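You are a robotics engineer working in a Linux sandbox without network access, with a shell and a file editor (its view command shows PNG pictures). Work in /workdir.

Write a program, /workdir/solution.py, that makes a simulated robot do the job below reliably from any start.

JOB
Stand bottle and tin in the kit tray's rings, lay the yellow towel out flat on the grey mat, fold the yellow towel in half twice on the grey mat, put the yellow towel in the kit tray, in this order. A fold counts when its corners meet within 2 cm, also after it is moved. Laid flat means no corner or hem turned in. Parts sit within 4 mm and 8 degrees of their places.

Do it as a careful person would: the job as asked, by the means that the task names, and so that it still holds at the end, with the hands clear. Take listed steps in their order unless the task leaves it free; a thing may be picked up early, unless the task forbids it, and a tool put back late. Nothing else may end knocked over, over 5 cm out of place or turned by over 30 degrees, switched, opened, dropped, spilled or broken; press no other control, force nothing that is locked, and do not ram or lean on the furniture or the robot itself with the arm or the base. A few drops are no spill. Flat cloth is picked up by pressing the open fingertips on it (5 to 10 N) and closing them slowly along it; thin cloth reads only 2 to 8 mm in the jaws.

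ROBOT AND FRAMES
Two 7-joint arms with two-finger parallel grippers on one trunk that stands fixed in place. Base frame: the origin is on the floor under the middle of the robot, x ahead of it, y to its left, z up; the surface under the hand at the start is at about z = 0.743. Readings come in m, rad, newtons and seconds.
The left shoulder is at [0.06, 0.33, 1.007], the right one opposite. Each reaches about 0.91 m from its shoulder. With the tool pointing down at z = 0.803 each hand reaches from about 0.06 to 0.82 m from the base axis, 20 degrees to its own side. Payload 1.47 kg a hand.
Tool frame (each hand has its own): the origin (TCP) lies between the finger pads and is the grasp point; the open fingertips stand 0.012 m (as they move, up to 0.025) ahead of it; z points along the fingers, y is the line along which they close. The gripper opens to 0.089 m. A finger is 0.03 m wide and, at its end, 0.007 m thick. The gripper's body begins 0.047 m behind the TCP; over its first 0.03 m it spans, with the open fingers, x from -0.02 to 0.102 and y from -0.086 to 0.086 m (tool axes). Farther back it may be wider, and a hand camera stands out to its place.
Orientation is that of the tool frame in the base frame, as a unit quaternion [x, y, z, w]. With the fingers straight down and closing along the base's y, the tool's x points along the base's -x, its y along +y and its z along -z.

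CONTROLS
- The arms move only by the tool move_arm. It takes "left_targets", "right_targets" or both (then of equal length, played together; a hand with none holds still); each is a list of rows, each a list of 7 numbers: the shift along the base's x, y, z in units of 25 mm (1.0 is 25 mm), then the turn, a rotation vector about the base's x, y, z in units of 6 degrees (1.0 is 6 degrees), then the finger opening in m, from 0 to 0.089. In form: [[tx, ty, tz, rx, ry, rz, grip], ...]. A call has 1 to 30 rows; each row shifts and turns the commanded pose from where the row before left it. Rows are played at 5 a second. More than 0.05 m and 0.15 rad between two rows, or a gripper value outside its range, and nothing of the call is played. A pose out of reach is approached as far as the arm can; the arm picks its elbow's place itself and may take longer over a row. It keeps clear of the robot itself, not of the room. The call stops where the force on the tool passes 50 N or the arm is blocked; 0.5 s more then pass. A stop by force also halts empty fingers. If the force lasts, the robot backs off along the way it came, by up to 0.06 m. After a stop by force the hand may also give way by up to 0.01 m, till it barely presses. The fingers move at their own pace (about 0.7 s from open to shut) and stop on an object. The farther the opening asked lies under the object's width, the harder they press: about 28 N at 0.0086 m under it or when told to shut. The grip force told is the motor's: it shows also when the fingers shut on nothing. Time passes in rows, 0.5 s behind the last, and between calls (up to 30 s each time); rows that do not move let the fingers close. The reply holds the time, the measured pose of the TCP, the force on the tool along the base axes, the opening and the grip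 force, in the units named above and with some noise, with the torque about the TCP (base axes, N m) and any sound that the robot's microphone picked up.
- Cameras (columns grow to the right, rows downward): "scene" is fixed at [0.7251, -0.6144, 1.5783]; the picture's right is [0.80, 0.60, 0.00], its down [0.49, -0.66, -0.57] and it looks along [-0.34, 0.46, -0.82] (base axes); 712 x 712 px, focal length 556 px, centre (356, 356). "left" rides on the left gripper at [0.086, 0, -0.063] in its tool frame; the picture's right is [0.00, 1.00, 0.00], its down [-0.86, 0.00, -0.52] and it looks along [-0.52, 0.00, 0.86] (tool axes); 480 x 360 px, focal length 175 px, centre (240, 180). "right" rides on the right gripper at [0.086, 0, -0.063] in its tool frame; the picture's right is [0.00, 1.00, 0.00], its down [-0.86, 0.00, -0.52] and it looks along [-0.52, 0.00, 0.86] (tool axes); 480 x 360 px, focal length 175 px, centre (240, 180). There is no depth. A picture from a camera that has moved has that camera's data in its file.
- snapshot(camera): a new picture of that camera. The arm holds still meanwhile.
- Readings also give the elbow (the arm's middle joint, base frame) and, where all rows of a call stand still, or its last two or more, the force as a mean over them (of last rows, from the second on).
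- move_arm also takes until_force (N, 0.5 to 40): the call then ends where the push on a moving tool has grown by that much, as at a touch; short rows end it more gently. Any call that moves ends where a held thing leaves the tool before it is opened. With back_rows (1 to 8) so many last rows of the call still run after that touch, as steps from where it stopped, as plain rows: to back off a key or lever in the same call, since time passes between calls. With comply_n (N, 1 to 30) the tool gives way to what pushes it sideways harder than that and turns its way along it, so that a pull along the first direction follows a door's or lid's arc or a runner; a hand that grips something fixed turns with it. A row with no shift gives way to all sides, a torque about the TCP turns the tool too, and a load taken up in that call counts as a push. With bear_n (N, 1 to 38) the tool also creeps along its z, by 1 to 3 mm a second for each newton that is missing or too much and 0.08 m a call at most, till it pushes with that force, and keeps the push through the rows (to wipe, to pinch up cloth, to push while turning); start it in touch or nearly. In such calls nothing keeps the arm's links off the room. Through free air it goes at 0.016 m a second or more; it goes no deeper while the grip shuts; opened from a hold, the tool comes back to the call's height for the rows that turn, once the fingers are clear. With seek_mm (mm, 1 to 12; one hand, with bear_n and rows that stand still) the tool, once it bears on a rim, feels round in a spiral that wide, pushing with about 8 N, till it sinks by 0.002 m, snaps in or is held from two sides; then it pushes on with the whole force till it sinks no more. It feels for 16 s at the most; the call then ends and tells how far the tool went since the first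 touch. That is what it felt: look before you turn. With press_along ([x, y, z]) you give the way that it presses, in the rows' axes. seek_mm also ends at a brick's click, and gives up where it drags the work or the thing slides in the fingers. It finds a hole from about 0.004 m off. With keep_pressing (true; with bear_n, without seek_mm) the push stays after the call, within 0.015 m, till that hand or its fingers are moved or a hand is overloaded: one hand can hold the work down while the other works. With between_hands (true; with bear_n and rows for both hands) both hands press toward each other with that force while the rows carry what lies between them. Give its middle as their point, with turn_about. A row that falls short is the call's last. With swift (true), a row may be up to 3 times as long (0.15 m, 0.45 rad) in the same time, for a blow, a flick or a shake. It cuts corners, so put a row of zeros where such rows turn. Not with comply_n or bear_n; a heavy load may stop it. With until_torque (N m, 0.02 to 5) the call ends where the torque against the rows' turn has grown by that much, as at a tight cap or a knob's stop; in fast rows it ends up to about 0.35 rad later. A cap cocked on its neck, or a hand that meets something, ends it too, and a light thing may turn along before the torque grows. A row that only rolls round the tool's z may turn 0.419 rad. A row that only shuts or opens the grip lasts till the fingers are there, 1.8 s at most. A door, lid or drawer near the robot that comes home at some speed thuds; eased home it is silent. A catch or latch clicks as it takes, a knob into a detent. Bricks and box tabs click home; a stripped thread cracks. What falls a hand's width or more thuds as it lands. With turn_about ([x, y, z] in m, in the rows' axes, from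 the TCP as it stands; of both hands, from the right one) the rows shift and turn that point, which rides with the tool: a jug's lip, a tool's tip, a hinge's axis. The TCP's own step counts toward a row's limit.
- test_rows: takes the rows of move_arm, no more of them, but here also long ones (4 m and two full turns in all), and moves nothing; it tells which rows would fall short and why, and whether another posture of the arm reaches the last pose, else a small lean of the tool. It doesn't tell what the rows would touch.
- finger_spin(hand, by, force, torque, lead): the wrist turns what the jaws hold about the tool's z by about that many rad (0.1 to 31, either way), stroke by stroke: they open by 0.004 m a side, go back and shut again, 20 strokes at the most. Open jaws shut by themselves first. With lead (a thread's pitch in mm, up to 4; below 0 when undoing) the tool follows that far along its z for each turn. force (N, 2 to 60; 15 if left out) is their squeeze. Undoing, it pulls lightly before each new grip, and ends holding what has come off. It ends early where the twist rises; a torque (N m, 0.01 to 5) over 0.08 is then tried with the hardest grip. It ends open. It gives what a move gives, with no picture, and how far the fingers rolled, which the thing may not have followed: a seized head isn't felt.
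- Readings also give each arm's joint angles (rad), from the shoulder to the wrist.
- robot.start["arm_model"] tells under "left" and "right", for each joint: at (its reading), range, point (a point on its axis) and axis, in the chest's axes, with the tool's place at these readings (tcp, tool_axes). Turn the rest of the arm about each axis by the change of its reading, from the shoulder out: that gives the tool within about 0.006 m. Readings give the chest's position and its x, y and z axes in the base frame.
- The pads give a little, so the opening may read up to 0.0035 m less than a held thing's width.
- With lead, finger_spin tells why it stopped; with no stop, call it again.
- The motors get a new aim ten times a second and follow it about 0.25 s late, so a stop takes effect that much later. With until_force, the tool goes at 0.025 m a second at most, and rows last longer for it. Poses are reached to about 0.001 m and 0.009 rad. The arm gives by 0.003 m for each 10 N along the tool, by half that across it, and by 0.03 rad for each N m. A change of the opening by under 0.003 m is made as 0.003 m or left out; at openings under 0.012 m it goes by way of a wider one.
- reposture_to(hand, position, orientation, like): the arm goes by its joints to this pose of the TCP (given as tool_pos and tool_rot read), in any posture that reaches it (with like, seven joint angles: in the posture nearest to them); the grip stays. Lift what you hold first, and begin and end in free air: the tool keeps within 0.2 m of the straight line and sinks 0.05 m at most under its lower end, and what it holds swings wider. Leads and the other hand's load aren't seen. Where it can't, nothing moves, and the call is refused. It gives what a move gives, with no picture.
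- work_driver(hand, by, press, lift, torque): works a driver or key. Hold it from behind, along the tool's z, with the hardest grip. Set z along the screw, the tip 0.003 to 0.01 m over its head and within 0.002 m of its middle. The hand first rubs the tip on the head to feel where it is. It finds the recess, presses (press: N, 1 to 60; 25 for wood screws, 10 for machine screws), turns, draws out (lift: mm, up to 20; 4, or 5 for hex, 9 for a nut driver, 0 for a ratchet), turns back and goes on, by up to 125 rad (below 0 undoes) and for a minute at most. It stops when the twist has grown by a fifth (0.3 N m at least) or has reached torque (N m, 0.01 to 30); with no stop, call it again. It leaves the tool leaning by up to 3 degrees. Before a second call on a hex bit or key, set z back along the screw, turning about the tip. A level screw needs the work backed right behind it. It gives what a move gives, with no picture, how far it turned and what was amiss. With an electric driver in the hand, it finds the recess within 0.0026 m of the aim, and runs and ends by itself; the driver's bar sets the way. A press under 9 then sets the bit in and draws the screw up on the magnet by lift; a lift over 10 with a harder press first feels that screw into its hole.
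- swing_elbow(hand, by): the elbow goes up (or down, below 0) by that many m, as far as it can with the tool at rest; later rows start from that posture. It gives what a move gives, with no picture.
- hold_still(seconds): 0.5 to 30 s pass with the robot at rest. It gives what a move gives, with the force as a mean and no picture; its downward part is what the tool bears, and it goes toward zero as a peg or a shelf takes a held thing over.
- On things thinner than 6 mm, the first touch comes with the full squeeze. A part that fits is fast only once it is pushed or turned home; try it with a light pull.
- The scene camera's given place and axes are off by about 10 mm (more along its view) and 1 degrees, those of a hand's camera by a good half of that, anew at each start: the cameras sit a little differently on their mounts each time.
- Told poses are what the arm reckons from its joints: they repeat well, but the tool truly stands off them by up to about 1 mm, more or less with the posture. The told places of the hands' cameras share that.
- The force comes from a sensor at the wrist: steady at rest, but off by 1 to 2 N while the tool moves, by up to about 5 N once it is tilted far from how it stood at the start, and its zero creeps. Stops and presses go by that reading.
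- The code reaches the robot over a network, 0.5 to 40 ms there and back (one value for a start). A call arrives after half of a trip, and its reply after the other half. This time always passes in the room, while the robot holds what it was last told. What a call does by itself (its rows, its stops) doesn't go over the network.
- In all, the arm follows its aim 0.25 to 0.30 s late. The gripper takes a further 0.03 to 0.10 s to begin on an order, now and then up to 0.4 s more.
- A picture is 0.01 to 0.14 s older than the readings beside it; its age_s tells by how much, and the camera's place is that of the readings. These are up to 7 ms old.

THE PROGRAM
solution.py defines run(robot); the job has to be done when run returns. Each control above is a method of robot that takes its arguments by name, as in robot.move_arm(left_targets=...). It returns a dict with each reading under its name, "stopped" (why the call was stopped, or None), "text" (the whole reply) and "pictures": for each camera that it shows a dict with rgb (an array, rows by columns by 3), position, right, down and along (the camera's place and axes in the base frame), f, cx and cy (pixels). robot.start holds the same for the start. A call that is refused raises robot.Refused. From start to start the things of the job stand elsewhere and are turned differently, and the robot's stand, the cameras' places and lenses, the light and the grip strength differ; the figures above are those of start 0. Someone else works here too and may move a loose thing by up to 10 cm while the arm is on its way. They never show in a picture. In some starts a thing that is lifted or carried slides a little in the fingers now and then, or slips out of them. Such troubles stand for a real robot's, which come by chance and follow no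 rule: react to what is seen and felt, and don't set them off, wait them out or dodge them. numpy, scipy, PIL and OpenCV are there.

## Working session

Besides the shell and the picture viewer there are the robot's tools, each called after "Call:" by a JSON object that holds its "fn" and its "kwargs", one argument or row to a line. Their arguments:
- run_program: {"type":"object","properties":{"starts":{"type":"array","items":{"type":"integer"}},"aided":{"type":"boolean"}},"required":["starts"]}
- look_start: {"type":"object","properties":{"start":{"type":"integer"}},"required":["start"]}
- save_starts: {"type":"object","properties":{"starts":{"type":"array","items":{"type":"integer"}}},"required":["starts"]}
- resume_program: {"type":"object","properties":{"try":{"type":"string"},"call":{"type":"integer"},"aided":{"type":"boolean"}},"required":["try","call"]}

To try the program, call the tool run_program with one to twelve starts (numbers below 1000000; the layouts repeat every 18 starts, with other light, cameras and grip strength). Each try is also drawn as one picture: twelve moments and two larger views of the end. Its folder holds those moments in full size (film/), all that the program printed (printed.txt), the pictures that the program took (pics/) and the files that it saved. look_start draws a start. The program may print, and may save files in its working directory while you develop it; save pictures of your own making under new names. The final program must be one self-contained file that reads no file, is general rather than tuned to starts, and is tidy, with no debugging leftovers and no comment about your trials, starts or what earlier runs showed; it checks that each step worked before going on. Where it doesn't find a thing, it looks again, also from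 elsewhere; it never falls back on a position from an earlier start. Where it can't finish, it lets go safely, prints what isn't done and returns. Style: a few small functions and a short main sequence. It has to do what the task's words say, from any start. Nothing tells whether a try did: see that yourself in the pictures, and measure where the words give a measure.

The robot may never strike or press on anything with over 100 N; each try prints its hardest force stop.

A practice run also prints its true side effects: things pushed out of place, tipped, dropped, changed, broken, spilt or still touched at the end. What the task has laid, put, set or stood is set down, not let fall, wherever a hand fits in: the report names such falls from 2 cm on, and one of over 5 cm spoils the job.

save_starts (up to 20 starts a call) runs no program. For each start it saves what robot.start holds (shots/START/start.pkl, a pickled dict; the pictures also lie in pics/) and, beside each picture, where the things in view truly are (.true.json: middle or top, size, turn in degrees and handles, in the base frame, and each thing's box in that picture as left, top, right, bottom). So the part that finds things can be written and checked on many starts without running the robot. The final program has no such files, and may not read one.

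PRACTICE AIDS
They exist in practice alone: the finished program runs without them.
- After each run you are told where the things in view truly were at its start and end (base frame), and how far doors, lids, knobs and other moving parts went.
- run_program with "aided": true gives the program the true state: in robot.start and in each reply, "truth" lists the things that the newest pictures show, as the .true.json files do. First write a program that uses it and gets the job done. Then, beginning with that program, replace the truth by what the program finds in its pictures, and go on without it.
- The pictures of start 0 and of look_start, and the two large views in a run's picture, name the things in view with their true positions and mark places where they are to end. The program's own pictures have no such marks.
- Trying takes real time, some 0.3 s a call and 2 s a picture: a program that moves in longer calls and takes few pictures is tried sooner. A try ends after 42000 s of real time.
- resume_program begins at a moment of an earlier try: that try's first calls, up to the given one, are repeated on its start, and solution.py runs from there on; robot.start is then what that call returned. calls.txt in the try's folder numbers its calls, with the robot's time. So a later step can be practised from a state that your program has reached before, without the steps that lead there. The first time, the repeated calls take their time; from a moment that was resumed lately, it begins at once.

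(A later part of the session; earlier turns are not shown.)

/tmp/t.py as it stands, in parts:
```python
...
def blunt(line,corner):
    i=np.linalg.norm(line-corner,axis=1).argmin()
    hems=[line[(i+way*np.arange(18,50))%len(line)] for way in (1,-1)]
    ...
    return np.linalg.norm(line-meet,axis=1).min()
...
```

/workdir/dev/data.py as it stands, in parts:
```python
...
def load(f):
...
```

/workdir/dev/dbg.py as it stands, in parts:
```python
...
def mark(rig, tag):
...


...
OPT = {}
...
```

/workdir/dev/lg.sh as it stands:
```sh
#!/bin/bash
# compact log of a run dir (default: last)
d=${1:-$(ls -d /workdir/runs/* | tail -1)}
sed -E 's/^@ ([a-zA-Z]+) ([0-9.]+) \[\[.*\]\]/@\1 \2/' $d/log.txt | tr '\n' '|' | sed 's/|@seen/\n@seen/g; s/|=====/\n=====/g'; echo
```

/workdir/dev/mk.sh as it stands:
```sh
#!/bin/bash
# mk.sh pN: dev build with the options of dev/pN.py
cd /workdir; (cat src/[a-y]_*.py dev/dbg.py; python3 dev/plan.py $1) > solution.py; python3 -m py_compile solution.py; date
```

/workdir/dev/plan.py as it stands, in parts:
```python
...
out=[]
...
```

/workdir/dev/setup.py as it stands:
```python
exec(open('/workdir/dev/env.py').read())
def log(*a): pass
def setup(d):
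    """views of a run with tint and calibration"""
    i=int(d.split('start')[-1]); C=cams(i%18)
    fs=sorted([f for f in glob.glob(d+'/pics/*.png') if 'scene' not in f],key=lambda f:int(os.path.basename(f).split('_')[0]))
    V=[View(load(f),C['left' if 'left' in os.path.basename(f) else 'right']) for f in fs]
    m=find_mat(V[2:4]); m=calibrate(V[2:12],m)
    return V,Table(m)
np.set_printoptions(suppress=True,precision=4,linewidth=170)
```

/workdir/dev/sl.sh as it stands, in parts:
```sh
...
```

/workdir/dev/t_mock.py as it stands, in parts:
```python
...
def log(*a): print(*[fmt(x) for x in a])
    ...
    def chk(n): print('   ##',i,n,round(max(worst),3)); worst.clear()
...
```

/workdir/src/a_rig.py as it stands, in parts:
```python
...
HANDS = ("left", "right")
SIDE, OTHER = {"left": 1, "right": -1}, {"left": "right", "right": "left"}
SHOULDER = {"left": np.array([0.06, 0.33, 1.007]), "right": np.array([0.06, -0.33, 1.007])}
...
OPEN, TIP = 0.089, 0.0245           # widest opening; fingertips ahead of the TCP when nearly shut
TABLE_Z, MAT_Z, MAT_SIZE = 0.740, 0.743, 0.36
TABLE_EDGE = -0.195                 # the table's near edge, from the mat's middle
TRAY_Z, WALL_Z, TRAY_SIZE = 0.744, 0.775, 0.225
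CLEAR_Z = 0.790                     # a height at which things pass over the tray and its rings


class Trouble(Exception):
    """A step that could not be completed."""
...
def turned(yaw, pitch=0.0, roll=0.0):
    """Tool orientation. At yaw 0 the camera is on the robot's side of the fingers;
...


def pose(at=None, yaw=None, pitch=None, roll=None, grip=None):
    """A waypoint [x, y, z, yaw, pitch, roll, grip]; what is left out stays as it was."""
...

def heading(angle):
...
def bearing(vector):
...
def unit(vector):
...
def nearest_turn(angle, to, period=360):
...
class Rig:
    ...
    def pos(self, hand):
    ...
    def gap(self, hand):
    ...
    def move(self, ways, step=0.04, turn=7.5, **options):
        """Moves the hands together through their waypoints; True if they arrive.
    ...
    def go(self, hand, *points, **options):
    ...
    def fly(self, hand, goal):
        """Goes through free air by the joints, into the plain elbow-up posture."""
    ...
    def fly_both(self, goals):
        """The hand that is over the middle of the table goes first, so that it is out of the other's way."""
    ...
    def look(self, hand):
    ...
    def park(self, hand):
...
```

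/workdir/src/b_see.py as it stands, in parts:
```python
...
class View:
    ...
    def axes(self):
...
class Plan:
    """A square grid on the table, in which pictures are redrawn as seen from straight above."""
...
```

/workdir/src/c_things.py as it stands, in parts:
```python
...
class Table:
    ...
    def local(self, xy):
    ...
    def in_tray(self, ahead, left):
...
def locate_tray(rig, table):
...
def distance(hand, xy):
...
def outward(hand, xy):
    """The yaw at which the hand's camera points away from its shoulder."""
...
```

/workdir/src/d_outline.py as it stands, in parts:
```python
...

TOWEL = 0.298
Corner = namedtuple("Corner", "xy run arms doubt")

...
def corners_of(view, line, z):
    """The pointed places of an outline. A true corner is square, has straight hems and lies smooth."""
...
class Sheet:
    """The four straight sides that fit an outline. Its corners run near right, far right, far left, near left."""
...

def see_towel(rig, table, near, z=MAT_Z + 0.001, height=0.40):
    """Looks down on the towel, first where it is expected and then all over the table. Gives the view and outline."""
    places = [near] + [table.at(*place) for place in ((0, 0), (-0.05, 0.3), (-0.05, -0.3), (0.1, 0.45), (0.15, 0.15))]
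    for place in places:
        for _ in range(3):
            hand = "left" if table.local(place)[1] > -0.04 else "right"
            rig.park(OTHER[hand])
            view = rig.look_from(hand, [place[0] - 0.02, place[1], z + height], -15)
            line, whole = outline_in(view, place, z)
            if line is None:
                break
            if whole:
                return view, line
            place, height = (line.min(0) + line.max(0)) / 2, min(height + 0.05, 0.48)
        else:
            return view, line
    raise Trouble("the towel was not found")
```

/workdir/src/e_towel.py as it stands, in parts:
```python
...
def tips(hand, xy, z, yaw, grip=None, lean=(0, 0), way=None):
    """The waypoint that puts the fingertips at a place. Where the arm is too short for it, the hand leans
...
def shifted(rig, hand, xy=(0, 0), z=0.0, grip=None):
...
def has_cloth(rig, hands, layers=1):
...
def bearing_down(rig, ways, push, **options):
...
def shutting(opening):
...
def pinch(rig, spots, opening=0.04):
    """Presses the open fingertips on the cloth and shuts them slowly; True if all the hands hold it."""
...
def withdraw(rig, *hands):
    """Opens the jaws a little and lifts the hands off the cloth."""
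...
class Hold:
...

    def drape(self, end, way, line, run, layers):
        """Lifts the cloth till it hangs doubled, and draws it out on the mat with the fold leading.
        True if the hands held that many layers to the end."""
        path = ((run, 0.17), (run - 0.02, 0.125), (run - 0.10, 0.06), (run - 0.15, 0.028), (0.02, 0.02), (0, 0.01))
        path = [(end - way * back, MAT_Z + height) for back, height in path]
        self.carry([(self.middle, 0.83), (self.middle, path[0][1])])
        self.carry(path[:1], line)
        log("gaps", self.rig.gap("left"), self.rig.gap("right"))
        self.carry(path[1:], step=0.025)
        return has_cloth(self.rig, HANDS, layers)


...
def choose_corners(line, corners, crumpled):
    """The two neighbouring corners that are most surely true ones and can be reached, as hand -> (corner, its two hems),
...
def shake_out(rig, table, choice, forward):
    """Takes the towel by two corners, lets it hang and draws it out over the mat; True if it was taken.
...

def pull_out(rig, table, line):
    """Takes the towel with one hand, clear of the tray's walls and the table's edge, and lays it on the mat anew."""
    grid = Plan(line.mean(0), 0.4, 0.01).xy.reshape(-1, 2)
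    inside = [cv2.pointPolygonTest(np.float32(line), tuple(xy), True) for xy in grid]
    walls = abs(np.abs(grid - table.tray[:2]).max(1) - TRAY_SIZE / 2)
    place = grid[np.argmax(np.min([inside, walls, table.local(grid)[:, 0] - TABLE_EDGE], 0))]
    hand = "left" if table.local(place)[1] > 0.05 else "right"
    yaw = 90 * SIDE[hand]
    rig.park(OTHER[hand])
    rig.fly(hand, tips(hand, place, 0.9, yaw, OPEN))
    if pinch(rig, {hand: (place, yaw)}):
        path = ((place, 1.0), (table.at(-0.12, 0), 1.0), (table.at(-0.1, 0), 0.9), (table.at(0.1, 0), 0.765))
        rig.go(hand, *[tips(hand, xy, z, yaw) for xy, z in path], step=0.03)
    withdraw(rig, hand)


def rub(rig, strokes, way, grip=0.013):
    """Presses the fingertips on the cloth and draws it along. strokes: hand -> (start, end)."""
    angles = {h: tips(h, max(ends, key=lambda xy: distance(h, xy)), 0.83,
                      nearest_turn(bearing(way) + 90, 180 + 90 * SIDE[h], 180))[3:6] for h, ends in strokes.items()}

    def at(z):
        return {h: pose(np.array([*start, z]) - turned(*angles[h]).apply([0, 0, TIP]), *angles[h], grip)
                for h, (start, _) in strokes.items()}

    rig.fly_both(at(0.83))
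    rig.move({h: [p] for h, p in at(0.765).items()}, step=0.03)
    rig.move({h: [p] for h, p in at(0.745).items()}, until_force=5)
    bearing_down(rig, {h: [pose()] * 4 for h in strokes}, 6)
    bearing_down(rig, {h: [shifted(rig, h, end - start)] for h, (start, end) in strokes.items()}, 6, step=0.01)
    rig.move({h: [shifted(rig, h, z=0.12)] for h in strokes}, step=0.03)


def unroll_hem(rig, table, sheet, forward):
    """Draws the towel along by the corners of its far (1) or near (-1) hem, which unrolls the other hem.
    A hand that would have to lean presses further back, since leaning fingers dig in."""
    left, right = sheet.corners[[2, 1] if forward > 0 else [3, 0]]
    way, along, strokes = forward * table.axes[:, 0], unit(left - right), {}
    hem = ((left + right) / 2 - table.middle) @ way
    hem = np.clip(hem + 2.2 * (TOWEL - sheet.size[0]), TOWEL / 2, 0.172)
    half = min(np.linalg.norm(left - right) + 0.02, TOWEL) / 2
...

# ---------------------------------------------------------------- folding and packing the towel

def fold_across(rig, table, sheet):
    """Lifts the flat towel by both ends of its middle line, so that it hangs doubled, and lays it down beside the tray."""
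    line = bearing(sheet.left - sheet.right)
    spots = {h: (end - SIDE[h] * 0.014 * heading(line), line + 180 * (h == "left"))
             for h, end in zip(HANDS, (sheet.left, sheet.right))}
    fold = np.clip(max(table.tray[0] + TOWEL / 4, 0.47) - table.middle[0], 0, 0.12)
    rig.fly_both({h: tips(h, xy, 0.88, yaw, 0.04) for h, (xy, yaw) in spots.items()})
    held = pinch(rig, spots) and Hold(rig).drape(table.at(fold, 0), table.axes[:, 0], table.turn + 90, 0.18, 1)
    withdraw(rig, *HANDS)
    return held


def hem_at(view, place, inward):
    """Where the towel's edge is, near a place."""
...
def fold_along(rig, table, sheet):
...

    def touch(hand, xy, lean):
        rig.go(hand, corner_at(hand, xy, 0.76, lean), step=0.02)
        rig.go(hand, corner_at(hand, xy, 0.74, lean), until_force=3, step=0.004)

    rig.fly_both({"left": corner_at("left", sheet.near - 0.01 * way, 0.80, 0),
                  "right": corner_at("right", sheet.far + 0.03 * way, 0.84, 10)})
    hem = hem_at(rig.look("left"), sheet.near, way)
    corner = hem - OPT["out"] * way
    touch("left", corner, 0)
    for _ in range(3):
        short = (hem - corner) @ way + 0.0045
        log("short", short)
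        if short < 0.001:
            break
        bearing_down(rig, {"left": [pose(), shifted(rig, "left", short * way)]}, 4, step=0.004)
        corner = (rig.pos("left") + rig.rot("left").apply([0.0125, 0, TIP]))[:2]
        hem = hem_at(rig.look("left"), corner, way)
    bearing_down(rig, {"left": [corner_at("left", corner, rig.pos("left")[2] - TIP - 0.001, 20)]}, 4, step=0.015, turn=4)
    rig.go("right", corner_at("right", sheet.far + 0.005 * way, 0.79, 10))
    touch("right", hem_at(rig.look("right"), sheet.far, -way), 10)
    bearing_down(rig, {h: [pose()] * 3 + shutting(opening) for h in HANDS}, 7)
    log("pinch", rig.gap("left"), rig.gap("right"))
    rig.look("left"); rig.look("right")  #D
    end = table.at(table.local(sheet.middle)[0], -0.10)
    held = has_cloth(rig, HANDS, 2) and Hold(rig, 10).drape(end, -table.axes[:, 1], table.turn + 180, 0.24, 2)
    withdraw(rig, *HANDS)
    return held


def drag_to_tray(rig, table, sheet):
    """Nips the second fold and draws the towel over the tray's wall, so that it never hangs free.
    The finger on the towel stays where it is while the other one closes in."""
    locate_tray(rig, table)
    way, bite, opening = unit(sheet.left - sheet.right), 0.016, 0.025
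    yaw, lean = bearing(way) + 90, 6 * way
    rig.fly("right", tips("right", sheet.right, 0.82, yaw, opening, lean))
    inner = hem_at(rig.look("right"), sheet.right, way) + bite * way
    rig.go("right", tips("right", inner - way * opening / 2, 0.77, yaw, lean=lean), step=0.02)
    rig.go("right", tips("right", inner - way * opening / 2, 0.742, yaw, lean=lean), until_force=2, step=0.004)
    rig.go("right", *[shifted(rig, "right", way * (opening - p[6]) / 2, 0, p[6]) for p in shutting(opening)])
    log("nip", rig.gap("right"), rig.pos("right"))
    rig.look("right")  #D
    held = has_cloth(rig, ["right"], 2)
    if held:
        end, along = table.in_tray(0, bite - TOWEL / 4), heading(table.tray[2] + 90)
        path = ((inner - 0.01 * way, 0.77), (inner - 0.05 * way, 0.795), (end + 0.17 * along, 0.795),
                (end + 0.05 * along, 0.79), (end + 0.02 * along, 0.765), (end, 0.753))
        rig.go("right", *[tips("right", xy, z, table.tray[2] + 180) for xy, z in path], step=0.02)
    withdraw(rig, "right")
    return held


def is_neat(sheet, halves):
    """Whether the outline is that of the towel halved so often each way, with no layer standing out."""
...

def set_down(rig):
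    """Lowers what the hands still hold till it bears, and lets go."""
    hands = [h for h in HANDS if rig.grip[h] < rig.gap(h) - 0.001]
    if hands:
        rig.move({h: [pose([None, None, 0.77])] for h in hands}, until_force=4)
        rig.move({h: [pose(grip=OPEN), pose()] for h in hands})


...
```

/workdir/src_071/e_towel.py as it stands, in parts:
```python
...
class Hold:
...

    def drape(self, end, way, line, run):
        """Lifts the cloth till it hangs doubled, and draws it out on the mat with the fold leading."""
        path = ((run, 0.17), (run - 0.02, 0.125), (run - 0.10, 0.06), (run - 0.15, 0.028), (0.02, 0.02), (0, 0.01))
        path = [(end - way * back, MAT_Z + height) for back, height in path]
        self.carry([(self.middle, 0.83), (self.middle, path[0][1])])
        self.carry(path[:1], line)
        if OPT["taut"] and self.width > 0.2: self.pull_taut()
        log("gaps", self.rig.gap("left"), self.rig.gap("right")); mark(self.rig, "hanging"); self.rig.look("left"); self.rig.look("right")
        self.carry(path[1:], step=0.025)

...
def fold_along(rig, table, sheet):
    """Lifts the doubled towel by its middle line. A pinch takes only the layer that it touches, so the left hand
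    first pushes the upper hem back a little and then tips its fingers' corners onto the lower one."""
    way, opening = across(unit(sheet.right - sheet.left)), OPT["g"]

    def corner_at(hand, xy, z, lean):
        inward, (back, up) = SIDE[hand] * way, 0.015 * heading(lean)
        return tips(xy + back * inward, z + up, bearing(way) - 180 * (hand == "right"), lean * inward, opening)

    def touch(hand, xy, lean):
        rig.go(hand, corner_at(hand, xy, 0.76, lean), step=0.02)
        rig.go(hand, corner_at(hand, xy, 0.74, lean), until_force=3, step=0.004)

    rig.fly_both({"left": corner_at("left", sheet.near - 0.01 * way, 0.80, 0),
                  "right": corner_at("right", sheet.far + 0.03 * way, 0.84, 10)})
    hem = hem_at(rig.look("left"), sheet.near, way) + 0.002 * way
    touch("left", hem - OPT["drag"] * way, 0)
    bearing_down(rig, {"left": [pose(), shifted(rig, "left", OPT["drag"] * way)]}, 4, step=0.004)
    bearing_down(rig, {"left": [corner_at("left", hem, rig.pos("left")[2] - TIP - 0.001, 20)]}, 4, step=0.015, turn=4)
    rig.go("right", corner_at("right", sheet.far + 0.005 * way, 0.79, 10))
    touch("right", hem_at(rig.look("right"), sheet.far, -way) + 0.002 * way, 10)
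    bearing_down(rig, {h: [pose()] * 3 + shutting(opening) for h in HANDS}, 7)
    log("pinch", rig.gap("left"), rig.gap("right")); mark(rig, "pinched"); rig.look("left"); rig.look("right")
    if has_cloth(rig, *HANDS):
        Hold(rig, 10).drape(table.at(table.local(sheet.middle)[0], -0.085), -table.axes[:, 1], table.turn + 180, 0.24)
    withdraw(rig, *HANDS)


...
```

```bash
cd /workdir; W=420 dev/sl.sh 073 28 29 31 33 34 35; cat dev/t_mock.py; ls shots
```

```text
== 28 
@seen 195.8 .32 .805 10:81|[.2889 .2011 .1385 .122] .0281 [-.0545 .3054] 2.6|SHAKE 1|.0028|a1.054|.0036
@seen 266.1 .88 .758 |[.2976 .276 .2993 .2511] .0089 [.0548 .0075] -2.9
@seen 292.0 1. .75 |[.2979 .3021 .301 .2931] .0075 [.0031 -.0006] -.8963
===== fold_across|[[left .0044] [right .0024]]|gaps .0024 .0024|@RESULT 330.1 .53 .753 21:8 30:3|neat? [.2997 .1482 .2968 .1482] .0052
===== fold_along|short .0115|short .0007|.0048 .0048|gaps .0044 .0048|@RESULT 379.3 .26 .758 10:10 20:4 21:7 30:2 31:9 32:2|neat? [.1518 .1486 .1532 .1502] .0057
===== drag_to_tray|nip .008 [.51 -.1351 .7717]|@RESULT 402.8 .28 .766 10:16 20:22 21:7 30:20 31:7 32:3|neat? [.1574 .1469 .1539 .1633] .0149
@seen 405.0 .28 .766 10:16 20:22 21:7 30:20 31:7 32:3|[.1588 .1491 .1556 .1651] .0157 [-.0512 -.3076] 1.748|PULL|.002
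@seen 435.1 .34 .791 21:43|[.1325 .2541 .1428 .2171] .0455 [.0042 -.0082] 1.188|SHAKE 1|.004|a1.531|.0016
@seen 498.5 .48 .784 31:42|[.3287 .203 .2146 .2529] .0626 [.1293 -.0265] 63.0|SHAKE -1|.0044|a5.2|.|.0044
@seen 567.2 .8 .767 |[.272 .245 .2969 .2569] .0212 [-.0595 .0061] -1.144
@seen 592.6 .99 .754 |[.2989 .2988 .2937 .2949] .0101 [.0111 -.003] 1.158|SHAKE 1|.0036|a1.02|.0036
@seen 654.4 .92 .758 |[.2966 .2722 .2985 .2722] .011 [.0529 -.0017] -.2004
@seen 679.1 1. .754 |[.2969 .2972 .2972 .2958] .0079 [.0133 -.0015] -.0286
===== fold_across|[[left .0024] [right .0076]]|gaps .0024 .002|@RESULT 717.1 .5 .766 10:13 32:12|neat? [.3012 .137 .2978 .1545] .0088
===== fold_along|short .0115|short .0044|short -.|.0052 .0048|gaps .0024 .002|@RESULT 765.6 .25 .77 10:20 20:18 21:19 30:9 31:15 32:11|neat? [.1525 .1475 .1449 .1545] .0146
@seen 773.0 .25 .77 10:20 20:18 21:19 30:9 31:15 32:11|[.152 .1491 .1444 .1526] .0142 [-.0341 -.0396] -1.437|SHAKE -1|.006|a5.3|.|.
@seen 826.1 .28 .779 10:22 20:82 21:95 30:63 31:77 32:21|[.1625 .2186 .1607 .1466] .0589 [.0654 -.107] -1.299|SHAKE 1|.0064|a4.5|.0036|TROUBLE the watchdog ended it|
== 29 
@seen 185.3 .29 .806 10:91|[.2135 .1555 .1533 .1248] .0552 [-.085 .2751] -7.6|SHAKE 1|.0027|a1.144|.0027
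@seen 247.8 .83 .771 |[.2771 .2488 .2866 .2752] .0142 [.0547 .0054] .3433
@seen 272.7 1. .749 |[.2952 .2998 .2989 .297] .0044 [.0073 -.0023] -.6564
===== fold_across|[[left .004] [right .0032]]|gaps .0025 .0025|@RESULT 309.8 .53 .754 21:5 30:3|neat? [.2973 .1465 .2959 .1527] .0059
===== fold_along|short .0115|short .0002|.0035 .0053|gaps .0025 .0045|@RESULT 359.5 .26 .763 10:8 20:9 21:6 30:9 31:10 32:4|neat? [.1542 .1452 .1526 .1547] .0095
@seen 361.6 .26 .763 10:8 20:9 21:6 30:9 31:10 32:4|[.1542 .1472 .1538 .1552] .0097 [-.0356 -.0374] -.059|SHAKE -1|.0065|a1.865|.|LEFT|.0395
@seen 441.8 .22 .801 10:45 20:13 21:32 30:9 31:38 32:7|[.1631 .1663 .0999 .1598] .0255 [-.0912 -.1579] -16.7|SHAKE 1|.|.0025|a5.3|.|.
@seen 493.2 .2 .816 21:18 31:8 32:10|[.1079 .1268 .2489 .1308] .0271 [.023 -.147] -38.2|PULL|.0095
@seen 523.7 .22 .797 10:61 20:50 21:22 30:69 31:16 32:21|[.1659 .1197 .1589 .1626] .0365 [.0516 -.0061] 5.7|SHAKE 1|.0085|a2.4|LEFT|.|LEFT|.
@seen 579.3 .23 .792 10:90 20:60 21:32 30:79 31:11 32:21|[.1736 .1272 .1538 .1313] .0276 [.1605 -.1005] 17.4|SHAKE -1|.006|a1.622|.0035
@seen 637.5 .46 .778 21:55|[.2672 .1677 .1779 .3049] .0443 [-.0885 -.0171] -6.3|SHAKE 1|.0047|a4.5|.0107
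@seen 694.2 .46 .786 21:80|[.3244 .2889 .1274 .2751] .0878 [.137 -.0201] 63.6|SHAKE -1|.0055|a1.855|.0035
@seen 757.4 .84 .771 |[.2732 .2725 .2917 .2647] .0112 [-.0517 .0033] 3.3
@seen 781.6 .98 .759 |[.2804 .2994 .2957 .2948] .0102 [-.0079 -.0031] 1.487|SHAKE 1|.0045|a3.1|.0045
@seen 841.5 .86 .773 |[.2977 .273 .2996 .2482] .0104 [.0639 .0206] -5.9|TROUBLE the watchdog ended it|
== 31 
@seen 276.1 .33 .801 10:99|[.2556 .2553 .1218 .0948] .0696 [-.0846 .2924] -37.3|SHAKE -1|.0031|a.8064|.0031
@seen 345.6 .82 .775 |[.2931 .268 .2511 .2674] .0088 [-.0582 -.0047] -1.301
@seen 372.9 .93 .755 |[.2956 .2992 .2908 .2901] .0526 [-.0069 .0087] .7193|SHAKE 1|.0036|a4.6|.0052|FAR
@seen 436.1 .77 .773 |[.2991 .2856 .3081 .1814] .011 [.089 .0267] -19.1|SHAKE -1|.0047|a1.108|.0036
@seen 499.4 .86 .773 |[.2949 .2593 .2985 .261] .018 [-.0459 -.0128] -1.18
@seen 525.5 .99 .761 |[.2945 .2998 .2987 .2921] .0111 [-.0157 -.0185] 8.3|SHAKE 1|.0021|a1.448|.0036|FAR
@seen 578.5 .87 .774 |[.2982 .2658 .2853 .2689] .0092 [.0409 .0108] -4.4
@seen 604.1 .99 .76 |[.2937 .2961 .2985 .3007] .0158 [.0029 .0022] .6036|SHAKE -1|.0036|a.5525|.0044
@seen 664.4 .92 .758 |[.2982 .2702 .2979 .27] .0136 [-.0499 .0001] .0632
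@seen 689.0 .95 .763 |[.2964 .2871 .2997 .269] .0113 [-.0168 -.0083] 5.5|SHAKE 1|.0047|a1.214|.0031|FAR
@seen 747.5 .89 .771 |[.2996 .2702 .2827 .2758] .0115 [.0495 .0048] -.1115
@seen 773.3 1. .754 |[.2963 .2965 .2974 .2996] .0095 [.013 .0002] .1285|SHAKE -1|.0023|a.9672|.0044
@seen 830.1 .92 .759 |[.2993 .2694 .2968 .2694] .0118 [-.0505 -.0012] .1847
@seen 855.4 .95 .76 |[.2991 .2901 .2993 .2664] .0102 [-.0193 -.0113] 5.8|SHAKE 1|TROUBLE the watchdog ended it|
== 33 
@seen 260.2 .31 .796 10:93|[.2599 .1477 .0944 .1957] .0409 [-.0882 .2552] -46.8|SHAKE 1|.0031|a2.2|.0043
@seen 322.8 .85 .763 |[.2971 .2585 .2977 .2454] .0069 [.0818 .0219] -9.7
@seen 348.9 .98 .751 |[.2909 .295 .3001 .2945] .0064 [.0179 .004] 1.609
===== fold_across|[[left .0031] [right .0023]]|gaps .0023 .0023|@RESULT 385.5 .53 .755 21:8 30:7|neat? [.2981 .1492 .2956 .1498] .0056
===== fold_along|short .0115|short .0018|short -.0003|.0039 .0039|gaps .0035 .0039|@RESULT 433.9 .25 .762 10:14 20:6 21:12 30:2 31:13 32:3|neat? [.1475 .1447 .154 .1519] .0064
@seen 440.5 .25 .762 10:14 20:6 21:12 30:2 31:13 32:3|[.1466 .1466 .1543 .153] .0064 [-.0369 -.0398] 1.606|SHAKE -1|.|.0066|.|.
@seen 498.7 .24 .773 10:14 20:12 21:8 30:5 31:16 32:11|[.157 .1458 .1223 .1617] .0134 [.0363 -.0948] -7.6|SHAKE 1|.0062|LEFT|.|LEFT|.
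@seen 552.8 .21 .803 10:25 20:20 21:7 30:11 31:19 32:12|[.1123 .1467 .1632 .1572] .0141 [.0803 -.1758] -9.6|PULL|.0027
@seen 587.0 .32 .782 31:87|[.1233 .1134 .1921 .2784] .0338 [-.0125 -.0406] 4.0|SHAKE 1|.0031|a2.1|.0031
@seen 653.6 .32 .779 |[.1674 .1109 .3742 .1679] .0449 [.1426 -.0194] 9.9|SHAKE -1|.0082|a1.225|.|LEFT|.
@seen 712.1 .37 .773 |[.1497 .1697 .2534 .0803] .1059 [.1817 -.0795] -45.2|PULL|.0043
@seen 746.8 .27 .803 10:73 31:37|[.2329 .1183 .1604 .186] .0648 [.0412 .0033] -22.8|SHAKE -1|.0047|a2.3|.0051
@seen 819.1 .44 .77 31:90|[.3877 .2279 .1881 .0939] .0374 [-.1308 .0197] 19.7|SHAKE 1|.009|a5.0|.|.0074|TROUBLE the watchdog ended it|
== 34 
@seen 229.6 .33 .798 10:93|[.2804 .1656 .1081 .1809] .0402 [-.0661 .2688] -30.6|SHAKE 1|.0067|a1.523|.0032
@seen 293.9 .61 .77 |[.1901 .2637 .2566 .2285] .0152 [.0692 .0452] -10.2|SHAKE -1|.0048|a1.666|.0048
@seen 350.0 .8 .771 |[.2865 .2675 .2593 .2633] .029 [-.0483 -.0094] 3.5
@seen 373.0 .95 .76 |[.2987 .2835 .2775 .2996] .0203 [-.0016 -.0084] 2.5|SHAKE 1|.0045|a.7877|.0026
@seen 427.8 .91 .77 |[.2944 .2704 .3 .2722] .0073 [.0526 -.0014] .1107
@seen 451.3 1. .75 |[.2937 .295 .3015 .298] .0054 [.0128 .0002] .1496
===== fold_across|[[left .0026] [right .0032]]|gaps .0026 .0026|@RESULT 487.6 .5 .755 10:2 32:3|neat? [.2974 .1486 .2952 .1464] .0053
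===== fold_along|short .0115|short .0009|.0045 .0019|@RESULT 526.8 .46 .766 10:4 32:3|neat? [.2706 .141 .2716 .1499] .0073
@seen 528.7 .46 .766 10:4 32:3|[.2732 .1423 .274 .1518] .0072 [-.037 -.0009] 2.4|SHAKE -1|.0029|a1.104|.0029
@seen 590.5 .91 .772 |[.2985 .2681 .2956 .268] .0066 [-.05 -.0015] .3114
@seen 613.3 1. .751 |[.2998 .2972 .2951 .2961] .0038 [-.0077 -.0012] .0915
===== fold_across|[[left .0026] [right .0026]]|gaps .0026 .0026|@RESULT 647.5 .51 .756 10:3 32:3|neat? [.3004 .1491 .2964 .149] .0051
===== fold_along|short .0115|short .0015|short -.0004|.0048 .0048|gaps .0038 .0045|@RESULT 697.5 .25 .76 10:4 20:10 21:9 30:4 31:4 32:7|neat? [.1538 .1472 .1521 .1506] .0084
===== drag_to_tray|nip .0077 [.4076 -.1349 .7719]|@RESULT 721.2 .26 .768 10:22 20:11 21:26 30:6 31:24 32:6|neat? [.1577 .1493 .1465 .1495] .0076|
== 35 
@seen 286.4 .37 .797 |[.2484 .167 .1447 .1807] .04 [-.084 .2817] -28.4|SHAKE 1|.0064|a1.175|.0035
@seen 345.9 .84 .77 |[.2957 .2552 .2793 .2617] .0106 [.0577 .0019] -.7538
@seen 371.1 .99 .751 |[.2936 .298 .2972 .298] .0156 [.003 .0007] .3731|SHAKE -1|.0023|a.9914|.0049
@seen 427.6 .91 .758 |[.2996 .269 .2967 .269] .0139 [-.05 -.0023] -.3062
@seen 451.9 1. .749 |[.2988 .2971 .2967 .2971] .0112 [-.0085 -.0001] -.2066|SHAKE 1|.0052|a1.06|.0041
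@seen 507.2 .88 .762 |[.3019 .2588 .2728 .2819] .0123 [.0571 -.0079] 2.4
@seen 531.4 .98 .75 |[.2924 .2994 .2997 .2954] .0057 [.0133 -.0033] -.8342
===== fold_across|[[left .0023] [right .0023]]|gaps .0023 .0023|@RESULT 565.2 .53 .753 21:3 30:23|neat? [.2985 .1466 .2954 .1511] .0058
===== fold_along|short .0115|short .0021|short .0006|.0029 .0049|@RESULT 607.7 .47 .771 21:4 30:22|neat? [.2719 .1443 .2721 .1479] .0052
@seen 609.7 .47 .771 21:4 30:22|[.2747 .1456 .275 .1496] .0055 [-.0328 -.0006] .0926|SHAKE -1|.0032|a2.3|.0032
@seen 672.1 .92 .758 |[.3 .269 .2977 .269] .0079 [-.048 -.0001] .2423
@seen 696.2 .96 .757 |[.3015 .2905 .2934 .2845] .0056 [-.0112 -.0035] .9605|SHAKE 1|.0041|a1.071|.0052
@seen 755.8 .86 .762 |[.3013 .2469 .2825 .2773] .0162 [.0564 -.0001] 3.9
@seen 780.7 1. .757 |[.293 .3013 .3011 .292] .0087 [.0087 -.0015] -.7976|SHAKE -1|.0029|a.9089|.0023
@seen 832.3 .92 .758 |[.3004 .2691 .297 .268] .004 [-.0482 -.0006] -.3668
@seen 856.4 1. .75 |[.3018 .2989 .2933 .2992] .0067 [-.0075 .0008] -.822
===== fold_across|TROUBLE the watchdog ended it|
import sys,os; sys.path.insert(0,'/workdir/dev'); os.chdir('/tmp')
from mock import *
exec(open('/workdir/solution.py').read())
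def log(*a): print(*[fmt(x) for x in a])
OPT.update(BASE); OPT['limit']=1e9
for i,mat in ((0,(.395,-.095)),(3,(.595,-.145)),(9,(.495,.055)),(2,(.545,.005)),(13,(.595,-.095))):
    m=Mock(i,mat); rig=Rig(m); T=Table(np.array([*mat,0.])); T.tray=np.array([mat[0]-.047,mat[1]-.318,0]); T.obstacles=np.array([[9.,9]])
    worst=[]
    old=m.move_arm
    def mv(**k):
        o=old(**k)
        for h in HANDS:
            x,y,z=m.p[h]-m.r[h].apply([0,0,.247])-SHOULDER[h]; worst.append(np.hypot(np.hypot(x,y)-.076,z))
        return o
    m.move_arm=mv
    def chk(n): print('   ##',i,n,round(max(worst),3)); worst.clear()
    for hand,th,top in (('right',BOTTLE,heading(30)),('left',BOTTLE,heading(200)),('right',TIN,heading(-90))):
        holds=lambda *a:True
        stand_up(rig,T,hand,th,T.at(-.05,0),top); chk('stand'+hand+th.name); rig.park(hand)
    m.poly=(np.array([0,0]),np.array([.149,.149])); v,line=see_towel(rig,T,T.middle); sh=Sheet(line); worst.clear()
    for f in (1,-1):
        ch,fw=choose_corners(line,corners_of(v,line,MAT_Z),-f); shake_out(rig,T,ch,fw); chk(f'shake{fw}')
        m.poly=(np.array([f*.055,0]),np.array([.13,.149])); s2=Sheet(see_towel(rig,T,T.middle)[1]); worst.clear(); stroke(rig,T,s2,-f); chk('stroke')
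        m.poly=(np.array([0,0]),np.array([.149,.149]))
    pull_out(rig,T,line); chk('pull')
    fold_across(rig,T,sh); chk('f1')
    m.poly=(np.array([-.047,0]),np.array([.075,.149])); sh=Sheet(see_towel(rig,T,T.middle)[1]); worst.clear(); hc=has_cloth; has_cloth=lambda *a:True
    fold_along(rig,T,sh); chk('f2')
    m.poly=(np.array([-.047,-.025]),np.array([.075,.075])); sh=Sheet(see_towel(rig,T,T.middle)[1]); worst.clear(); locate_tray=lambda *a:None
    drag_to_tray(rig,T,sh); chk('drag'); has_cloth=hc; set_down(rig)
0
1
10
11
12
13
14
15
16
17
2
3
4
5
6
7
8
9
```

```bash
cd /workdir; grep -h "^@ seen" runs/073_start35/log.txt | cut -c1-200; echo; grep -h "^@ RESULT" runs/073_start35/log.txt | cut -c1-200; echo; grep -h "^@ seen" runs/073_start33/log.txt | head -3| cut -c1-200; cat dev/flaws.py; python3 -c "
import pickle; L=pickle.load(open('/tmp/lines.pkl','rb')); print(type(L), len(L)); print(L[0] if isinstance(L,list) else list(L.items())[0])" | head -20; cat runs/087_start35/log.txt
```

```text
@ seen 286.4 [[.384 .348 .741] [.406 .247 .741] [.276 .139 .734] [.525 .157 .742]] .37 .797 
@ seen 345.9 [[.428 .057 .744] [.434 -.237 .751] [.667 -.242 .744] [.643 .032 .744]] .84 .77 
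@ seen 371.1 [[.349 .053 .744] [.354 -.242 .749] [.645 -.242 .744] [.632 .036 .744]] .99 .751 
@ seen 427.6 [[.329 .053 .744] [.33 -.245 .744] [.574 -.248 .745] [.565 .034 .744]] .91 .758 
@ seen 451.9 [[.342 .054 .744] [.338 -.242 .744] [.634 -.245 .746] [.624 .036 .744]] 1. .749 
@ seen 507.2 [[.414 .039 .744] [.433 -.257 .744] [.688 -.248 .741] [.673 .031 .744]] .88 .762 
@ seen 531.4 [[.36 .049 .744] [.359 -.242 .744] [.654 -.249 .744] [.659 .045 .744]] .98 .75 
@ seen 609.7 [[.388 .038 .744] [.391 -.227 .746] [.39 -.231 .744] [.403 .022 .746]] .47 .771 21:4 30:22
@ seen 672.1 [[.333 .055 .744] [.336 -.243 .744] [.58 -.243 .744] [.579 .048 .744]] .92 .758 
@ seen 696.2 [[.334 .046 .744] [.339 -.248 .744] [.634 -.244 .744] [.623 .049 .744]] .96 .757 
@ seen 755.8 [[.413 .044 .744] [.438 -.252 .744] [.666 -.242 .744] [.657 .048 .748]] .86 .762 
@ seen 780.7 [[.354 .05 .744] [.353 -.241 .744] [.649 -.248 .744] [.652 .048 .744]] 1. .757 
@ seen 832.3 [[.333 .055 .744] [.338 -.24 .744] [.58 -.245 .744] [.581 .049 .744]] .92 .758 
@ seen 856.4 [[.343 .056 .744] [.339 -.239 .744] [.636 -.245 .744] [.639 .049 .744]] 1. .75 

@ RESULT 565.2 [[.391 .054 .744] [.392 -.243 .745] [.393 -.246 .744] [.407 .037 .746]] .53 .753 21:3 30:23
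@ RESULT 607.7 [[.388 .038 .744] [.391 -.227 .746] [.39 -.231 .744] [.403 .022 .746]] .47 .771 21:4 30:22

@ seen 260.2 [[.362 .266 .748] [.37 .173 .741] [.221 .093 .747] [.45 .086 .741]] .31 .796 10:93
@ seen 322.8 [[.427 .045 .742] [.384 -.245 .75] [.622 -.291 .745] [.624 .002 .744]] .85 .763 
@ seen 348.9 [[.309 .003 .744] [.317 -.285 .748] [.611 -.286 .744] [.605 .008 .744]] .98 .751 
"""flaws.py run starts lo: the worst place of each nearly flat towel"""
import sys,re
exec(open('/workdir/dev/setup.py').read())
ims=[]
for s in sys.argv[2].split(','):
    d=f'/workdir/runs/{sys.argv[1]}_start{s}'; V,T=setup(d)
    truths=[(float(m[1]),np.array([float(x) for x in re.findall(r'-?\d*\.\d*',m[2].replace('-.]','-0.]').replace(' . ',' 0. ').replace('-. ','-0. '))]).reshape(4,3),m[3]) for m in re.finditer(r'@ seen (\S+) (\[\[.*\]\]) (\S+)',open(d+'/log.txt').read())]
    for v in V[12:]:
        if not(v.eye[2]>1.03 and abs(v.axes[2,2]+np.cos(np.radians(16.2)))<0.01): continue
        line,whole=outline_in(v,v.eye[:2],MAT_Z+.001)
        if line is None or not whole: continue
        S=Sheet(line)
        if S.sides.min()<0.283: continue
        t,c,o=min(truths,key=lambda t:KDTree(t[1][:,:2]).query(S.corners)[0].sum())
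        side=np.linalg.norm(c-np.roll(c,1,0),axis=1)
        border=np.concatenate(np.linspace(S.corners,np.roll(S.corners,1,0),60)); dist=KDTree(line).query(border)[0]
        cd=KDTree(line).query(S.corners)[0]
        print(s,os.path.basename(v.picture['file'])[:3],t,o,'flaw %.1f'%(S.flaw*1e3),'corner gaps',(cd*1e3).round(0),'true off',(KDTree(c[:,:2]).query(S.corners)[0]*1e3).round(0),'sides',(S.sides*1e3).round(0),'true',(side*1e3).round(0))
        if S.flaw<float(sys.argv[3]): continue
        pl=Plan(border[dist.argmax()],0.11,0.11/220*0.9999)
        im=np.nan_to_num(v.colours(pl.xy,MAT_Z))[::-1,::-1].clip(0,255).astype(np.uint8)[:220,:220].copy()
        for q in c: cv2.circle(im,tuple((219-(q[:2]-pl.origin)/pl.cell)[::-1].astype(int)),3,(255,0,0),-1)
        cv2.putText(im,f"{s} {os.path.basename(v.picture['file'])[:3]} {S.flaw*1e3:.0f}",(3,12),0,0.45,(255,0,255)); ims.append(im)
sheet(ims,7)
<class 'list'> 170
(18, '242', array([[0.23829682, 0.26389416],
       [0.23851134, 0.26291744],
       [0.23879943, 0.26195991],
       ...,
       [0.2382046 , 0.26599872],
       [0.23819404, 0.26499926],
       [0.23828554, 0.26400395]], shape=(734, 2)))
@ seen 372.9 [[.349 .053 .744] [.354 -.242 .749] [.645 -.242 .744] [.632 .036 .744]] .99 .751 
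blunt [.0035 .0027 .0156 .0019] [.2936 .298 .2973 .298] .0156 [.003 .0007]
@ after 390.0 [[.337 .039 .744] [.336 -.258 .751] [.629 -.257 .744] [.625 .029 .744]] .98 .751 
   !! 391.4 left hand  : row 3 (row 3: the arm is stretched; short by 0.012 m and 0.052 rad)
@ seen 399.8 [[.337 .039 .744] [.336 -.258 .751] [.629 -.257 .744] [.625 .029 .744]] .98 .751 
blunt [.0036 .0028 .0128 .0022] [.3012 .2989 .2957 .2922] .0128 [-.0118 -.0142]
@ after 416.5 [[.319 .02 .744] [.318 -.276 .75] [.611 -.276 .744] [.61 .013 .744]] 1. .751 
   !! 417.7 left hand  : row 3 (row 3: the arm is stretched; short by 0.008 m and 0.035 rad)
```

```bash
cd /workdir; cp -r src src_087; python3 - <<'EOF'
p='src/e_towel.py'; s=open(p).read()
def sub(a,b,new):
    global s
    i=s.index(a); j=s.index(b,i)
    s=s[:i]+new+s[j:]
sub('def pull_out(','# ---------------------------------------------------------------- folding and', '''def pull_out(rig, table, line):
    """Takes the towel with one hand near its far left end, clear of the tray's walls and the table's edge,
    lets it hang and lays it across the mat."""
    grid = Plan(line.mean(0), 0.4, 0.005).xy.reshape(-1, 2)
    inside = [cv2.pointPolygonTest(np.float32(line), tuple(xy), True) for xy in grid]
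    walls = abs(np.abs(grid - table.tray[:2]).max(1) - TRAY_SIZE / 2) - 0.015
    room = np.min([inside, walls, table.local(grid)[:, 0] - TABLE_EDGE], 0)
    place = grid[np.argmax(np.minimum(room, 0.028) + 0.01 * grid.sum(1))]
    hand = "left" if table.local(place)[1] > 0.1 else "right"
    side = SIDE[hand]
    yaw = outward(hand, place) - 150 * side
    rig.park(OTHER[hand])
    rig.fly(hand, tips(hand, place, 0.9, yaw, OPEN))
    if pinch(rig, {hand: (place, yaw)}):
        path = ((0.13, 1.08), (0.13, 1.02), (0.10, 0.97), (-0.05, 0.81), (-0.13, 0.76))
        rig.go(hand, tips(hand, place, 1.08, yaw), step=0.03)
        rig.go(hand, *[tips(hand, table.at(0, left * side), z, 15 * side) for left, z in path], step=0.03)
    withdraw(rig, hand)


def rub(rig, strokes, way, grip=0.013):
    """Presses the fingertips on the cloth and draws it along. strokes: hand -> (start, end).
    Leaning fingers would dig in, so a hand that pushes toward the end of its reach presses further back."""
    for hand, (start, end) in strokes.items():
        if way @ (end - SHOULDER[hand][:2]) > 0:
            strokes[hand] = np.array([start, end]) - way * max(0, 1.1 * (distance(hand, end) - 0.73))
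    angles = {h: tips(h, max(ends, key=lambda xy: distance(h, xy)), 0.83,
                      nearest_turn(bearing(way) + 90, 180 + 90 * SIDE[h], 180))[3:6] for h, ends in strokes.items()}

    def at(z):
        return {h: pose(np.array([*start, z]) - turned(*angles[h]).apply([0, 0, TIP]), *angles[h], grip)
                for h, (start, _) in strokes.items()}

    rig.fly_both(at(0.83))
    rig.move({h: [p] for h, p in at(0.765).items()}, step=0.03)
    rig.move({h: [p] for h, p in at(0.745).items()}, until_force=5)
    bearing_down(rig, {h: [pose()] * 4 for h in strokes}, 6)
    bearing_down(rig, {h: [shifted(rig, h, end - start)] for h, (start, end) in strokes.items()}, 6, step=0.01)
    rig.move({h: [shifted(rig, h, z=0.12)] for h in strokes}, step=0.03)


def draw_to_middle(rig, table, sheet, forward):
    """Draws the towel to the mat's middle by the corners of its far (1) or near (-1) hem, which unrolls the other hem."""
    left, right = sheet.corners[[2, 1] if forward > 0 else [3, 0]]
    way, along = forward * table.axes[:, 0], unit(left - right)
    hem = ((left + right) / 2 - table.middle) @ way
    hem = np.clip(hem + 2.2 * (TOWEL - sheet.size[0]), TOWEL / 2, 0.172)
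    half = min(np.linalg.norm(left - right) + 0.02, TOWEL) / 2
    rub(rig, {h: (corner - SIDE[h] * 0.024 * along - 0.018 * way, table.at(forward * (hem - 0.018), SIDE[h] * (half - 0.024)))
              for h, corner in zip(HANDS, (left, right))}, way)


def unroll_corner(rig, sheet, k):
    """Draws the towel away from a corner whose tip is turned under, pressing just inside that tip."""
    way = unit(sheet.middle - sheet.corners[k])
    starts = sheet.corners[k] + (sheet.blunt[k] + 0.008) * way, sheet.corners[k - 2] - 0.04 * way
    rub(rig, {h: (start, start + 0.03 * way) for h, start in zip(HANDS[::1 if k > 1 else -1], starts)}, way, 0)


def spread(rig, table, near, crumpled):
    """Shakes the towel out and strokes it till it lies flat on the mat; gives its sides."""
    shaken, misses, touches = False, 0, 0
    while rig.now["time_s"] < PATIENCE:
        view, line = see_towel(rig, table, near)
        mark(rig, "seen")
        sheet, near = Sheet(line), table.middle
        log("flat?", sheet.sides, sheet.flaw, sheet.blunt, table.local(sheet.middle), bearing(sheet.far - sheet.near))
        square = sheet.sides.min() > TOWEL - 0.009 and sheet.flaw < max(0.011, sheet.blunt.max() + 0.001) < 0.021
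        on_mat, pointed = np.abs(table.local(sheet.corners)).max() < 0.182, sheet.blunt.max() < 0.0075
        if square and on_mat and pointed:
            return sheet
        if shaken and sheet.size[0] > 0.235 and sheet.size[1] > 0.26 and sheet.flaw < 0.03:
            log("STROKE")
            draw_to_middle(rig, table, sheet, -crumpled)
            shaken = False
        elif square and touches < 4:
            touches += 1
            if on_mat:
                log("CORNER")
                unroll_corner(rig, sheet, sheet.blunt.argmax())
            else:
                log("CENTRE")
                draw_to_middle(rig, table, sheet, 1 if table.local(sheet.middle)[0] < 0 else -1)
        else:
            choice, forward = choose_corners(line, corners_of(view, line, MAT_Z), crumpled)
            if choice is None or misses == 2 or table.local(line)[:, 1].min() < -0.23 or is_neat(sheet, (2, 2), 0.022):
                log("PULL")
                pull_out(rig, table, line)
                shaken, misses, crumpled = False, 0, 1
            else:
                log("SHAKE", [choice[h][0] for h in HANDS], forward)
                shaken, crumpled = shake_out(rig, table, choice, forward), forward
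                misses, touches = 0 if shaken else misses + 1, 0
    raise Trouble("the towel could not be laid flat and folded in time")


''')
s=s.replace('''    def drape(self, end, way, line, run, layers):
        """Lifts the cloth till it hangs doubled, and draws it out on the mat with the fold leading.
        True if the hands held that many layers to the end."""''','''    def drape(self, end, way, line, run):
        """Lifts the cloth till it hangs doubled, and draws it out on the mat with the fold leading.
        True if the hands held it to the end."""''').replace('return has_cloth(self.rig, HANDS, layers)','''log("gaps", self.rig.gap("left"), self.rig.gap("right"))
        return has_cloth(self.rig, HANDS)''')
s=s.replace('table.turn + 90, 0.18, 1)','table.turn + 90, 0.18)').replace('table.turn + 180, 0.24, 2)','table.turn + 180, 0.24)').replace('OPT["out"]','0.007')
sub('def drag_to_tray(','def set_down(','''def nip(rig, fold, way):
    """Takes a small bite of a fold with the right hand, since a large one would shift the layers. The finger
    on the towel stays where it is while the other one closes in. Gives the place of the bite, or None."""
    yaw, lean, opening = bearing(way) + 90, 6 * way, 0.025
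    for _ in range(3):
        rig.fly("right", tips("right", fold, 0.82, yaw, opening, lean))
        fold = hem_at(rig.look("right"), fold, way)
        inner = fold + BITE * way
        rig.go("right", tips("right", inner - way * opening / 2, 0.77, yaw, lean=lean), step=0.02)
        rig.go("right", tips("right", inner - way * opening / 2, 0.742, yaw, lean=lean), until_force=2, step=0.004)
        rig.go("right", *[shifted(rig, "right", way * (opening - p[6]) / 2, 0, p[6]) for p in shutting(opening)])
        log("nip", rig.gap("right"), rig.pos("right"))
        rig.look("right")  #D
        if has_cloth(rig, ["right"], 2):
            return inner
        withdraw(rig, "right")
    return None


def drag_to_tray(rig, table, sheet):
    """Draws the towel by its second fold over the tray's wall, so that it never hangs free."""
    locate_tray(rig, table)
    way, along = unit(sheet.left - sheet.right), heading(table.tray[2] + 90)
    start, end = nip(rig, sheet.right, way), table.in_tray(0, BITE - TOWEL / 4)
    if start is not None:
        path = ((start - 0.01 * way, 0.77), (start - 0.05 * way, 0.795), (end + 0.17 * along, 0.795),
                (end + 0.05 * along, 0.79), (end + 0.02 * along, 0.765), (end, 0.753))
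        rig.go("right", *[tips("right", xy, z, table.tray[2] + 180) for xy, z in path], step=0.02)
        withdraw(rig, "right")
    return start is not None


def pack_towel(rig, table):
    """Spreads, folds and packs the towel; after a step that went wrong, it is spread out again."""
    near, crumpled = table.at(-0.05, 0.3), 0
    while True:
        sheet = spread(rig, table, near, crumpled)
        for step, halves in ((fold_across, (2, 1)), (fold_along, (2, 2)), (drag_to_tray, (2, 2))):
            log("=====", step.__name__)
            held = step(rig, table, sheet)
            near = table.tray[:2] if step is drag_to_tray else table.at(-0.04, -0.01)
            sheet = Sheet(see_towel(rig, table, near, MAT_Z + 0.004, 0.3)[1])
            mark(rig, "RESULT")
            log("neat?", sheet.sides, sheet.flaw, held)
            if OPT.get("fail") == step.__name__: held = not OPT.pop("fail")  #D
            if not (held and is_neat(sheet, halves)):
                break
        else:
            if np.abs(sheet.corners - table.tray[:2]).max() < TRAY_SIZE / 2:
                return
        near, crumpled = sheet.middle, 1


''')
open(p,'w').write(s)
p='src/d_outline.py'; s=open(p).read()
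s=s.replace('TOWEL = 0.298\n','TOWEL, BITE = 0.298, 0.016          # the towel\'s side; how much of its fold is taken to move it\n')
s=s.replace('def see_towel(','''def is_neat(sheet, halves, slack=0.0105):
    """Whether the outline is that of the towel halved so often each way, with no layer standing out."""
    return max(*np.abs(sheet.size - TOWEL / np.array(halves)), sheet.flaw) < slack


def see_towel(''')
open(p,'w').write(s)
p='src/a_rig.py'; s=open(p).read()
s=s.replace("pass over the tray and its rings\n","pass over the tray and its rings\nPATIENCE = 1800                     # seconds after which the towel is not spread out again\n")
open(p,'w').write(s)
EOF
sed -i 's/stroke(rig,T,s2,-f)/draw_to_middle(rig,T,s2,-f)/' dev/t_mock.py
python3 - <<'EOF'
p='/workdir/dev/t_mock.py'; s=open(p).read()
s=s.replace("    pull_out(rig,T,line); chk('pull')\n","""    for k in range(4):
        unroll_corner(rig,sh,k); chk(f'corner{k}'); rig.park('left'); rig.park('right')
    pull_out(rig,T,line); chk('pull')
    for c in ((-.047,-.318),(-.04,-.04)):
        m.poly=(np.array(c),np.array([.075,.075])); pull_out(rig,T,see_towel(rig,T,T.at(*c))[1]); chk('pull2')
    m.poly=(np.array([0,0]),np.array([.149,.149]))
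""")
open(p,'w').write(s)
EOF
cat > dev/p4.py <<'EOF'
BASE=dict(limit=900)
BY_START={}
EOF
dev/mk.sh p4; time python3 dev/t_mock.py 2>&1 | grep -v "^pinch\|^gaps\|^taut\|^short\|^again\|^nip" | cut -c1-150 | tr '\n' '|' | cut -c1-6000
```

```text
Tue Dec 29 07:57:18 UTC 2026
  gripped .031 None|  tipped 90 25 None|  lowered [. . -.007]|   ## 0 standrightbottle 0.423|  gripped .031 None|  tipped 0 0 None|  lowered [. . -.007]|   ## 0 standleftbottle 0.488|  gripped .042 None|  tipped 90 25 None|  lowered [. . -.007]|   ## 0 standrighttin 0.454|   ## 0 shake1 0.546|   ## 0 stroke 0.454|   ## 0 shake-1 0.527|   ## 0 stroke 0.505|   ## 0 corner0 0.495|   ## 0 corner1 0.518|   ## 0 corner2 0.489|   ## 0 corner3 0.512|   ## 0 pull 0.59|   ## 0 pull2 0.606|   ## 0 pull2 0.484|   ## 0 f1 0.454|   ## 0 f2 0.502|   ## 0 drag 0.485|  gripped .031 None|  tipped 90 25 None|  lowered [. . -.007]|   ## 3 standrightbottle 0.558|  gripped .031 None|  tipped 0 0 None|  lowered [. . -.007]|   ## 3 standleftbottle 0.636|  gripped .042 None|  tipped 90 25 None|  lowered [. . -.007]|   ## 3 standrighttin 0.526|   ## 3 shake-1 0.63|   ## 3 stroke 0.526|   ## 3 shake-1 0.63|   ## 3 stroke 0.63|   ## 3 corner0 0.635|   ## 3 corner1 0.653|   ## 3 corner2 0.628|   ## 3 corner3 0.642|   ## 3 pull 0.634|   ## 3 pull2 0.647|   ## 3 pull2 0.604|   ## 3 f1 0.597|   ## 3 f2 0.629|   ## 3 drag 0.609|  gripped .031 None|  tipped 90 25 None|  lowered [. . -.007]|   ## 9 standrightbottle 0.581|  gripped .031 None|  tipped 0 0 None|  lowered [. . -.007]|   ## 9 standleftbottle 0.454|  gripped .042 None|  tipped 90 25 None|  lowered [. . -.007]|   ## 9 standrighttin 0.501|   ## 9 shake1 0.605|   ## 9 stroke 0.454|   ## 9 shake-1 0.583|   ## 9 stroke 0.57|   ## 9 corner0 0.535|   ## 9 corner1 0.559|   ## 9 corner2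 0.576|   ## 9 corner3 0.565|   ## 9 pull 0.607|   ## 9 pull2 0.615|   ## 9 pull2 0.617|   ## 9 f1 0.47|   ## 9 f2 0.629|   ## 9 drag 0.433|  gripped .031 None|  tipped 90 25 None|  lowered [. . -.007]|   ## 2 standrightbottle 0.588|  gripped .031 None|  tipped 0 0 None|  lowered [. . -.007]|   ## 2 standleftbottle 0.504|  gripped .042 None|  tipped 90 25 None|  lowered [. . -.007]|   ## 2 standrighttin 0.515|   ## 2 shake1 0.627|   ## 2 stroke 0.454|   ## 2 shake-1 0.606|   ## 2 stroke 0.601|   ## 2 corner0 0.598|   ## 2 corner1 0.61|   ## 2 corner2 0.6|   ## 2 corner3 0.597|   ## 2 pull 0.626|   ## 2 pull2 0.622|   ## 2 pull2 0.624|   ## 2 f1 0.494|   ## 2 f2 0.629|   ## 2 drag 0.487|  gripped .031 None|  tipped 90 25 None|  lowered [. . -.007]|   ## 13 standrightbottle 0.578|  gripped .031 None|  tipped 0 0 None|  lowered [. . -.007]|   ## 13 standleftbottle 0.602|  gripped .042 None|  tipped 90 25 None|  lowered [. . -.007]|   ## 13 standrighttin 0.527|   ## 13 shake1 0.638|   ## 13 stroke 0.498|   ## 13 shake-1 0.63|   ## 13 stroke 0.629|   ## 13 corner0 0.631|   ## 13 corner1 0.649|   ## 13 corner2 0.627|   ## 13 corner3 0.641|   ## 13 pull 0.644|   ## 13 pull2 0.658|   ## 13 pull2 0.62|   ## 13 f1 0.574|   ## 13 f2 0.628|   ## 13 drag 0.577|
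real	0m16.446s
user	0m13.807s
sys	0m1.474s
```

Call:
{"fn": "save_starts", "kwargs": {
  "starts": [36,37,40,44]
}}

```text
shots/36: start.pkl, pics/000_scene.true.json, pics/000_right.true.json, pics/000_left.true.json
shots/37: start.pkl, pics/000_scene.true.json, pics/000_right.true.json, pics/000_left.true.json
shots/40: start.pkl, pics/000_scene.true.json, pics/000_right.true.json, pics/000_left.true.json
shots/44: start.pkl, pics/000_scene.true.json, pics/000_right.true.json, pics/000_left.true.json
```

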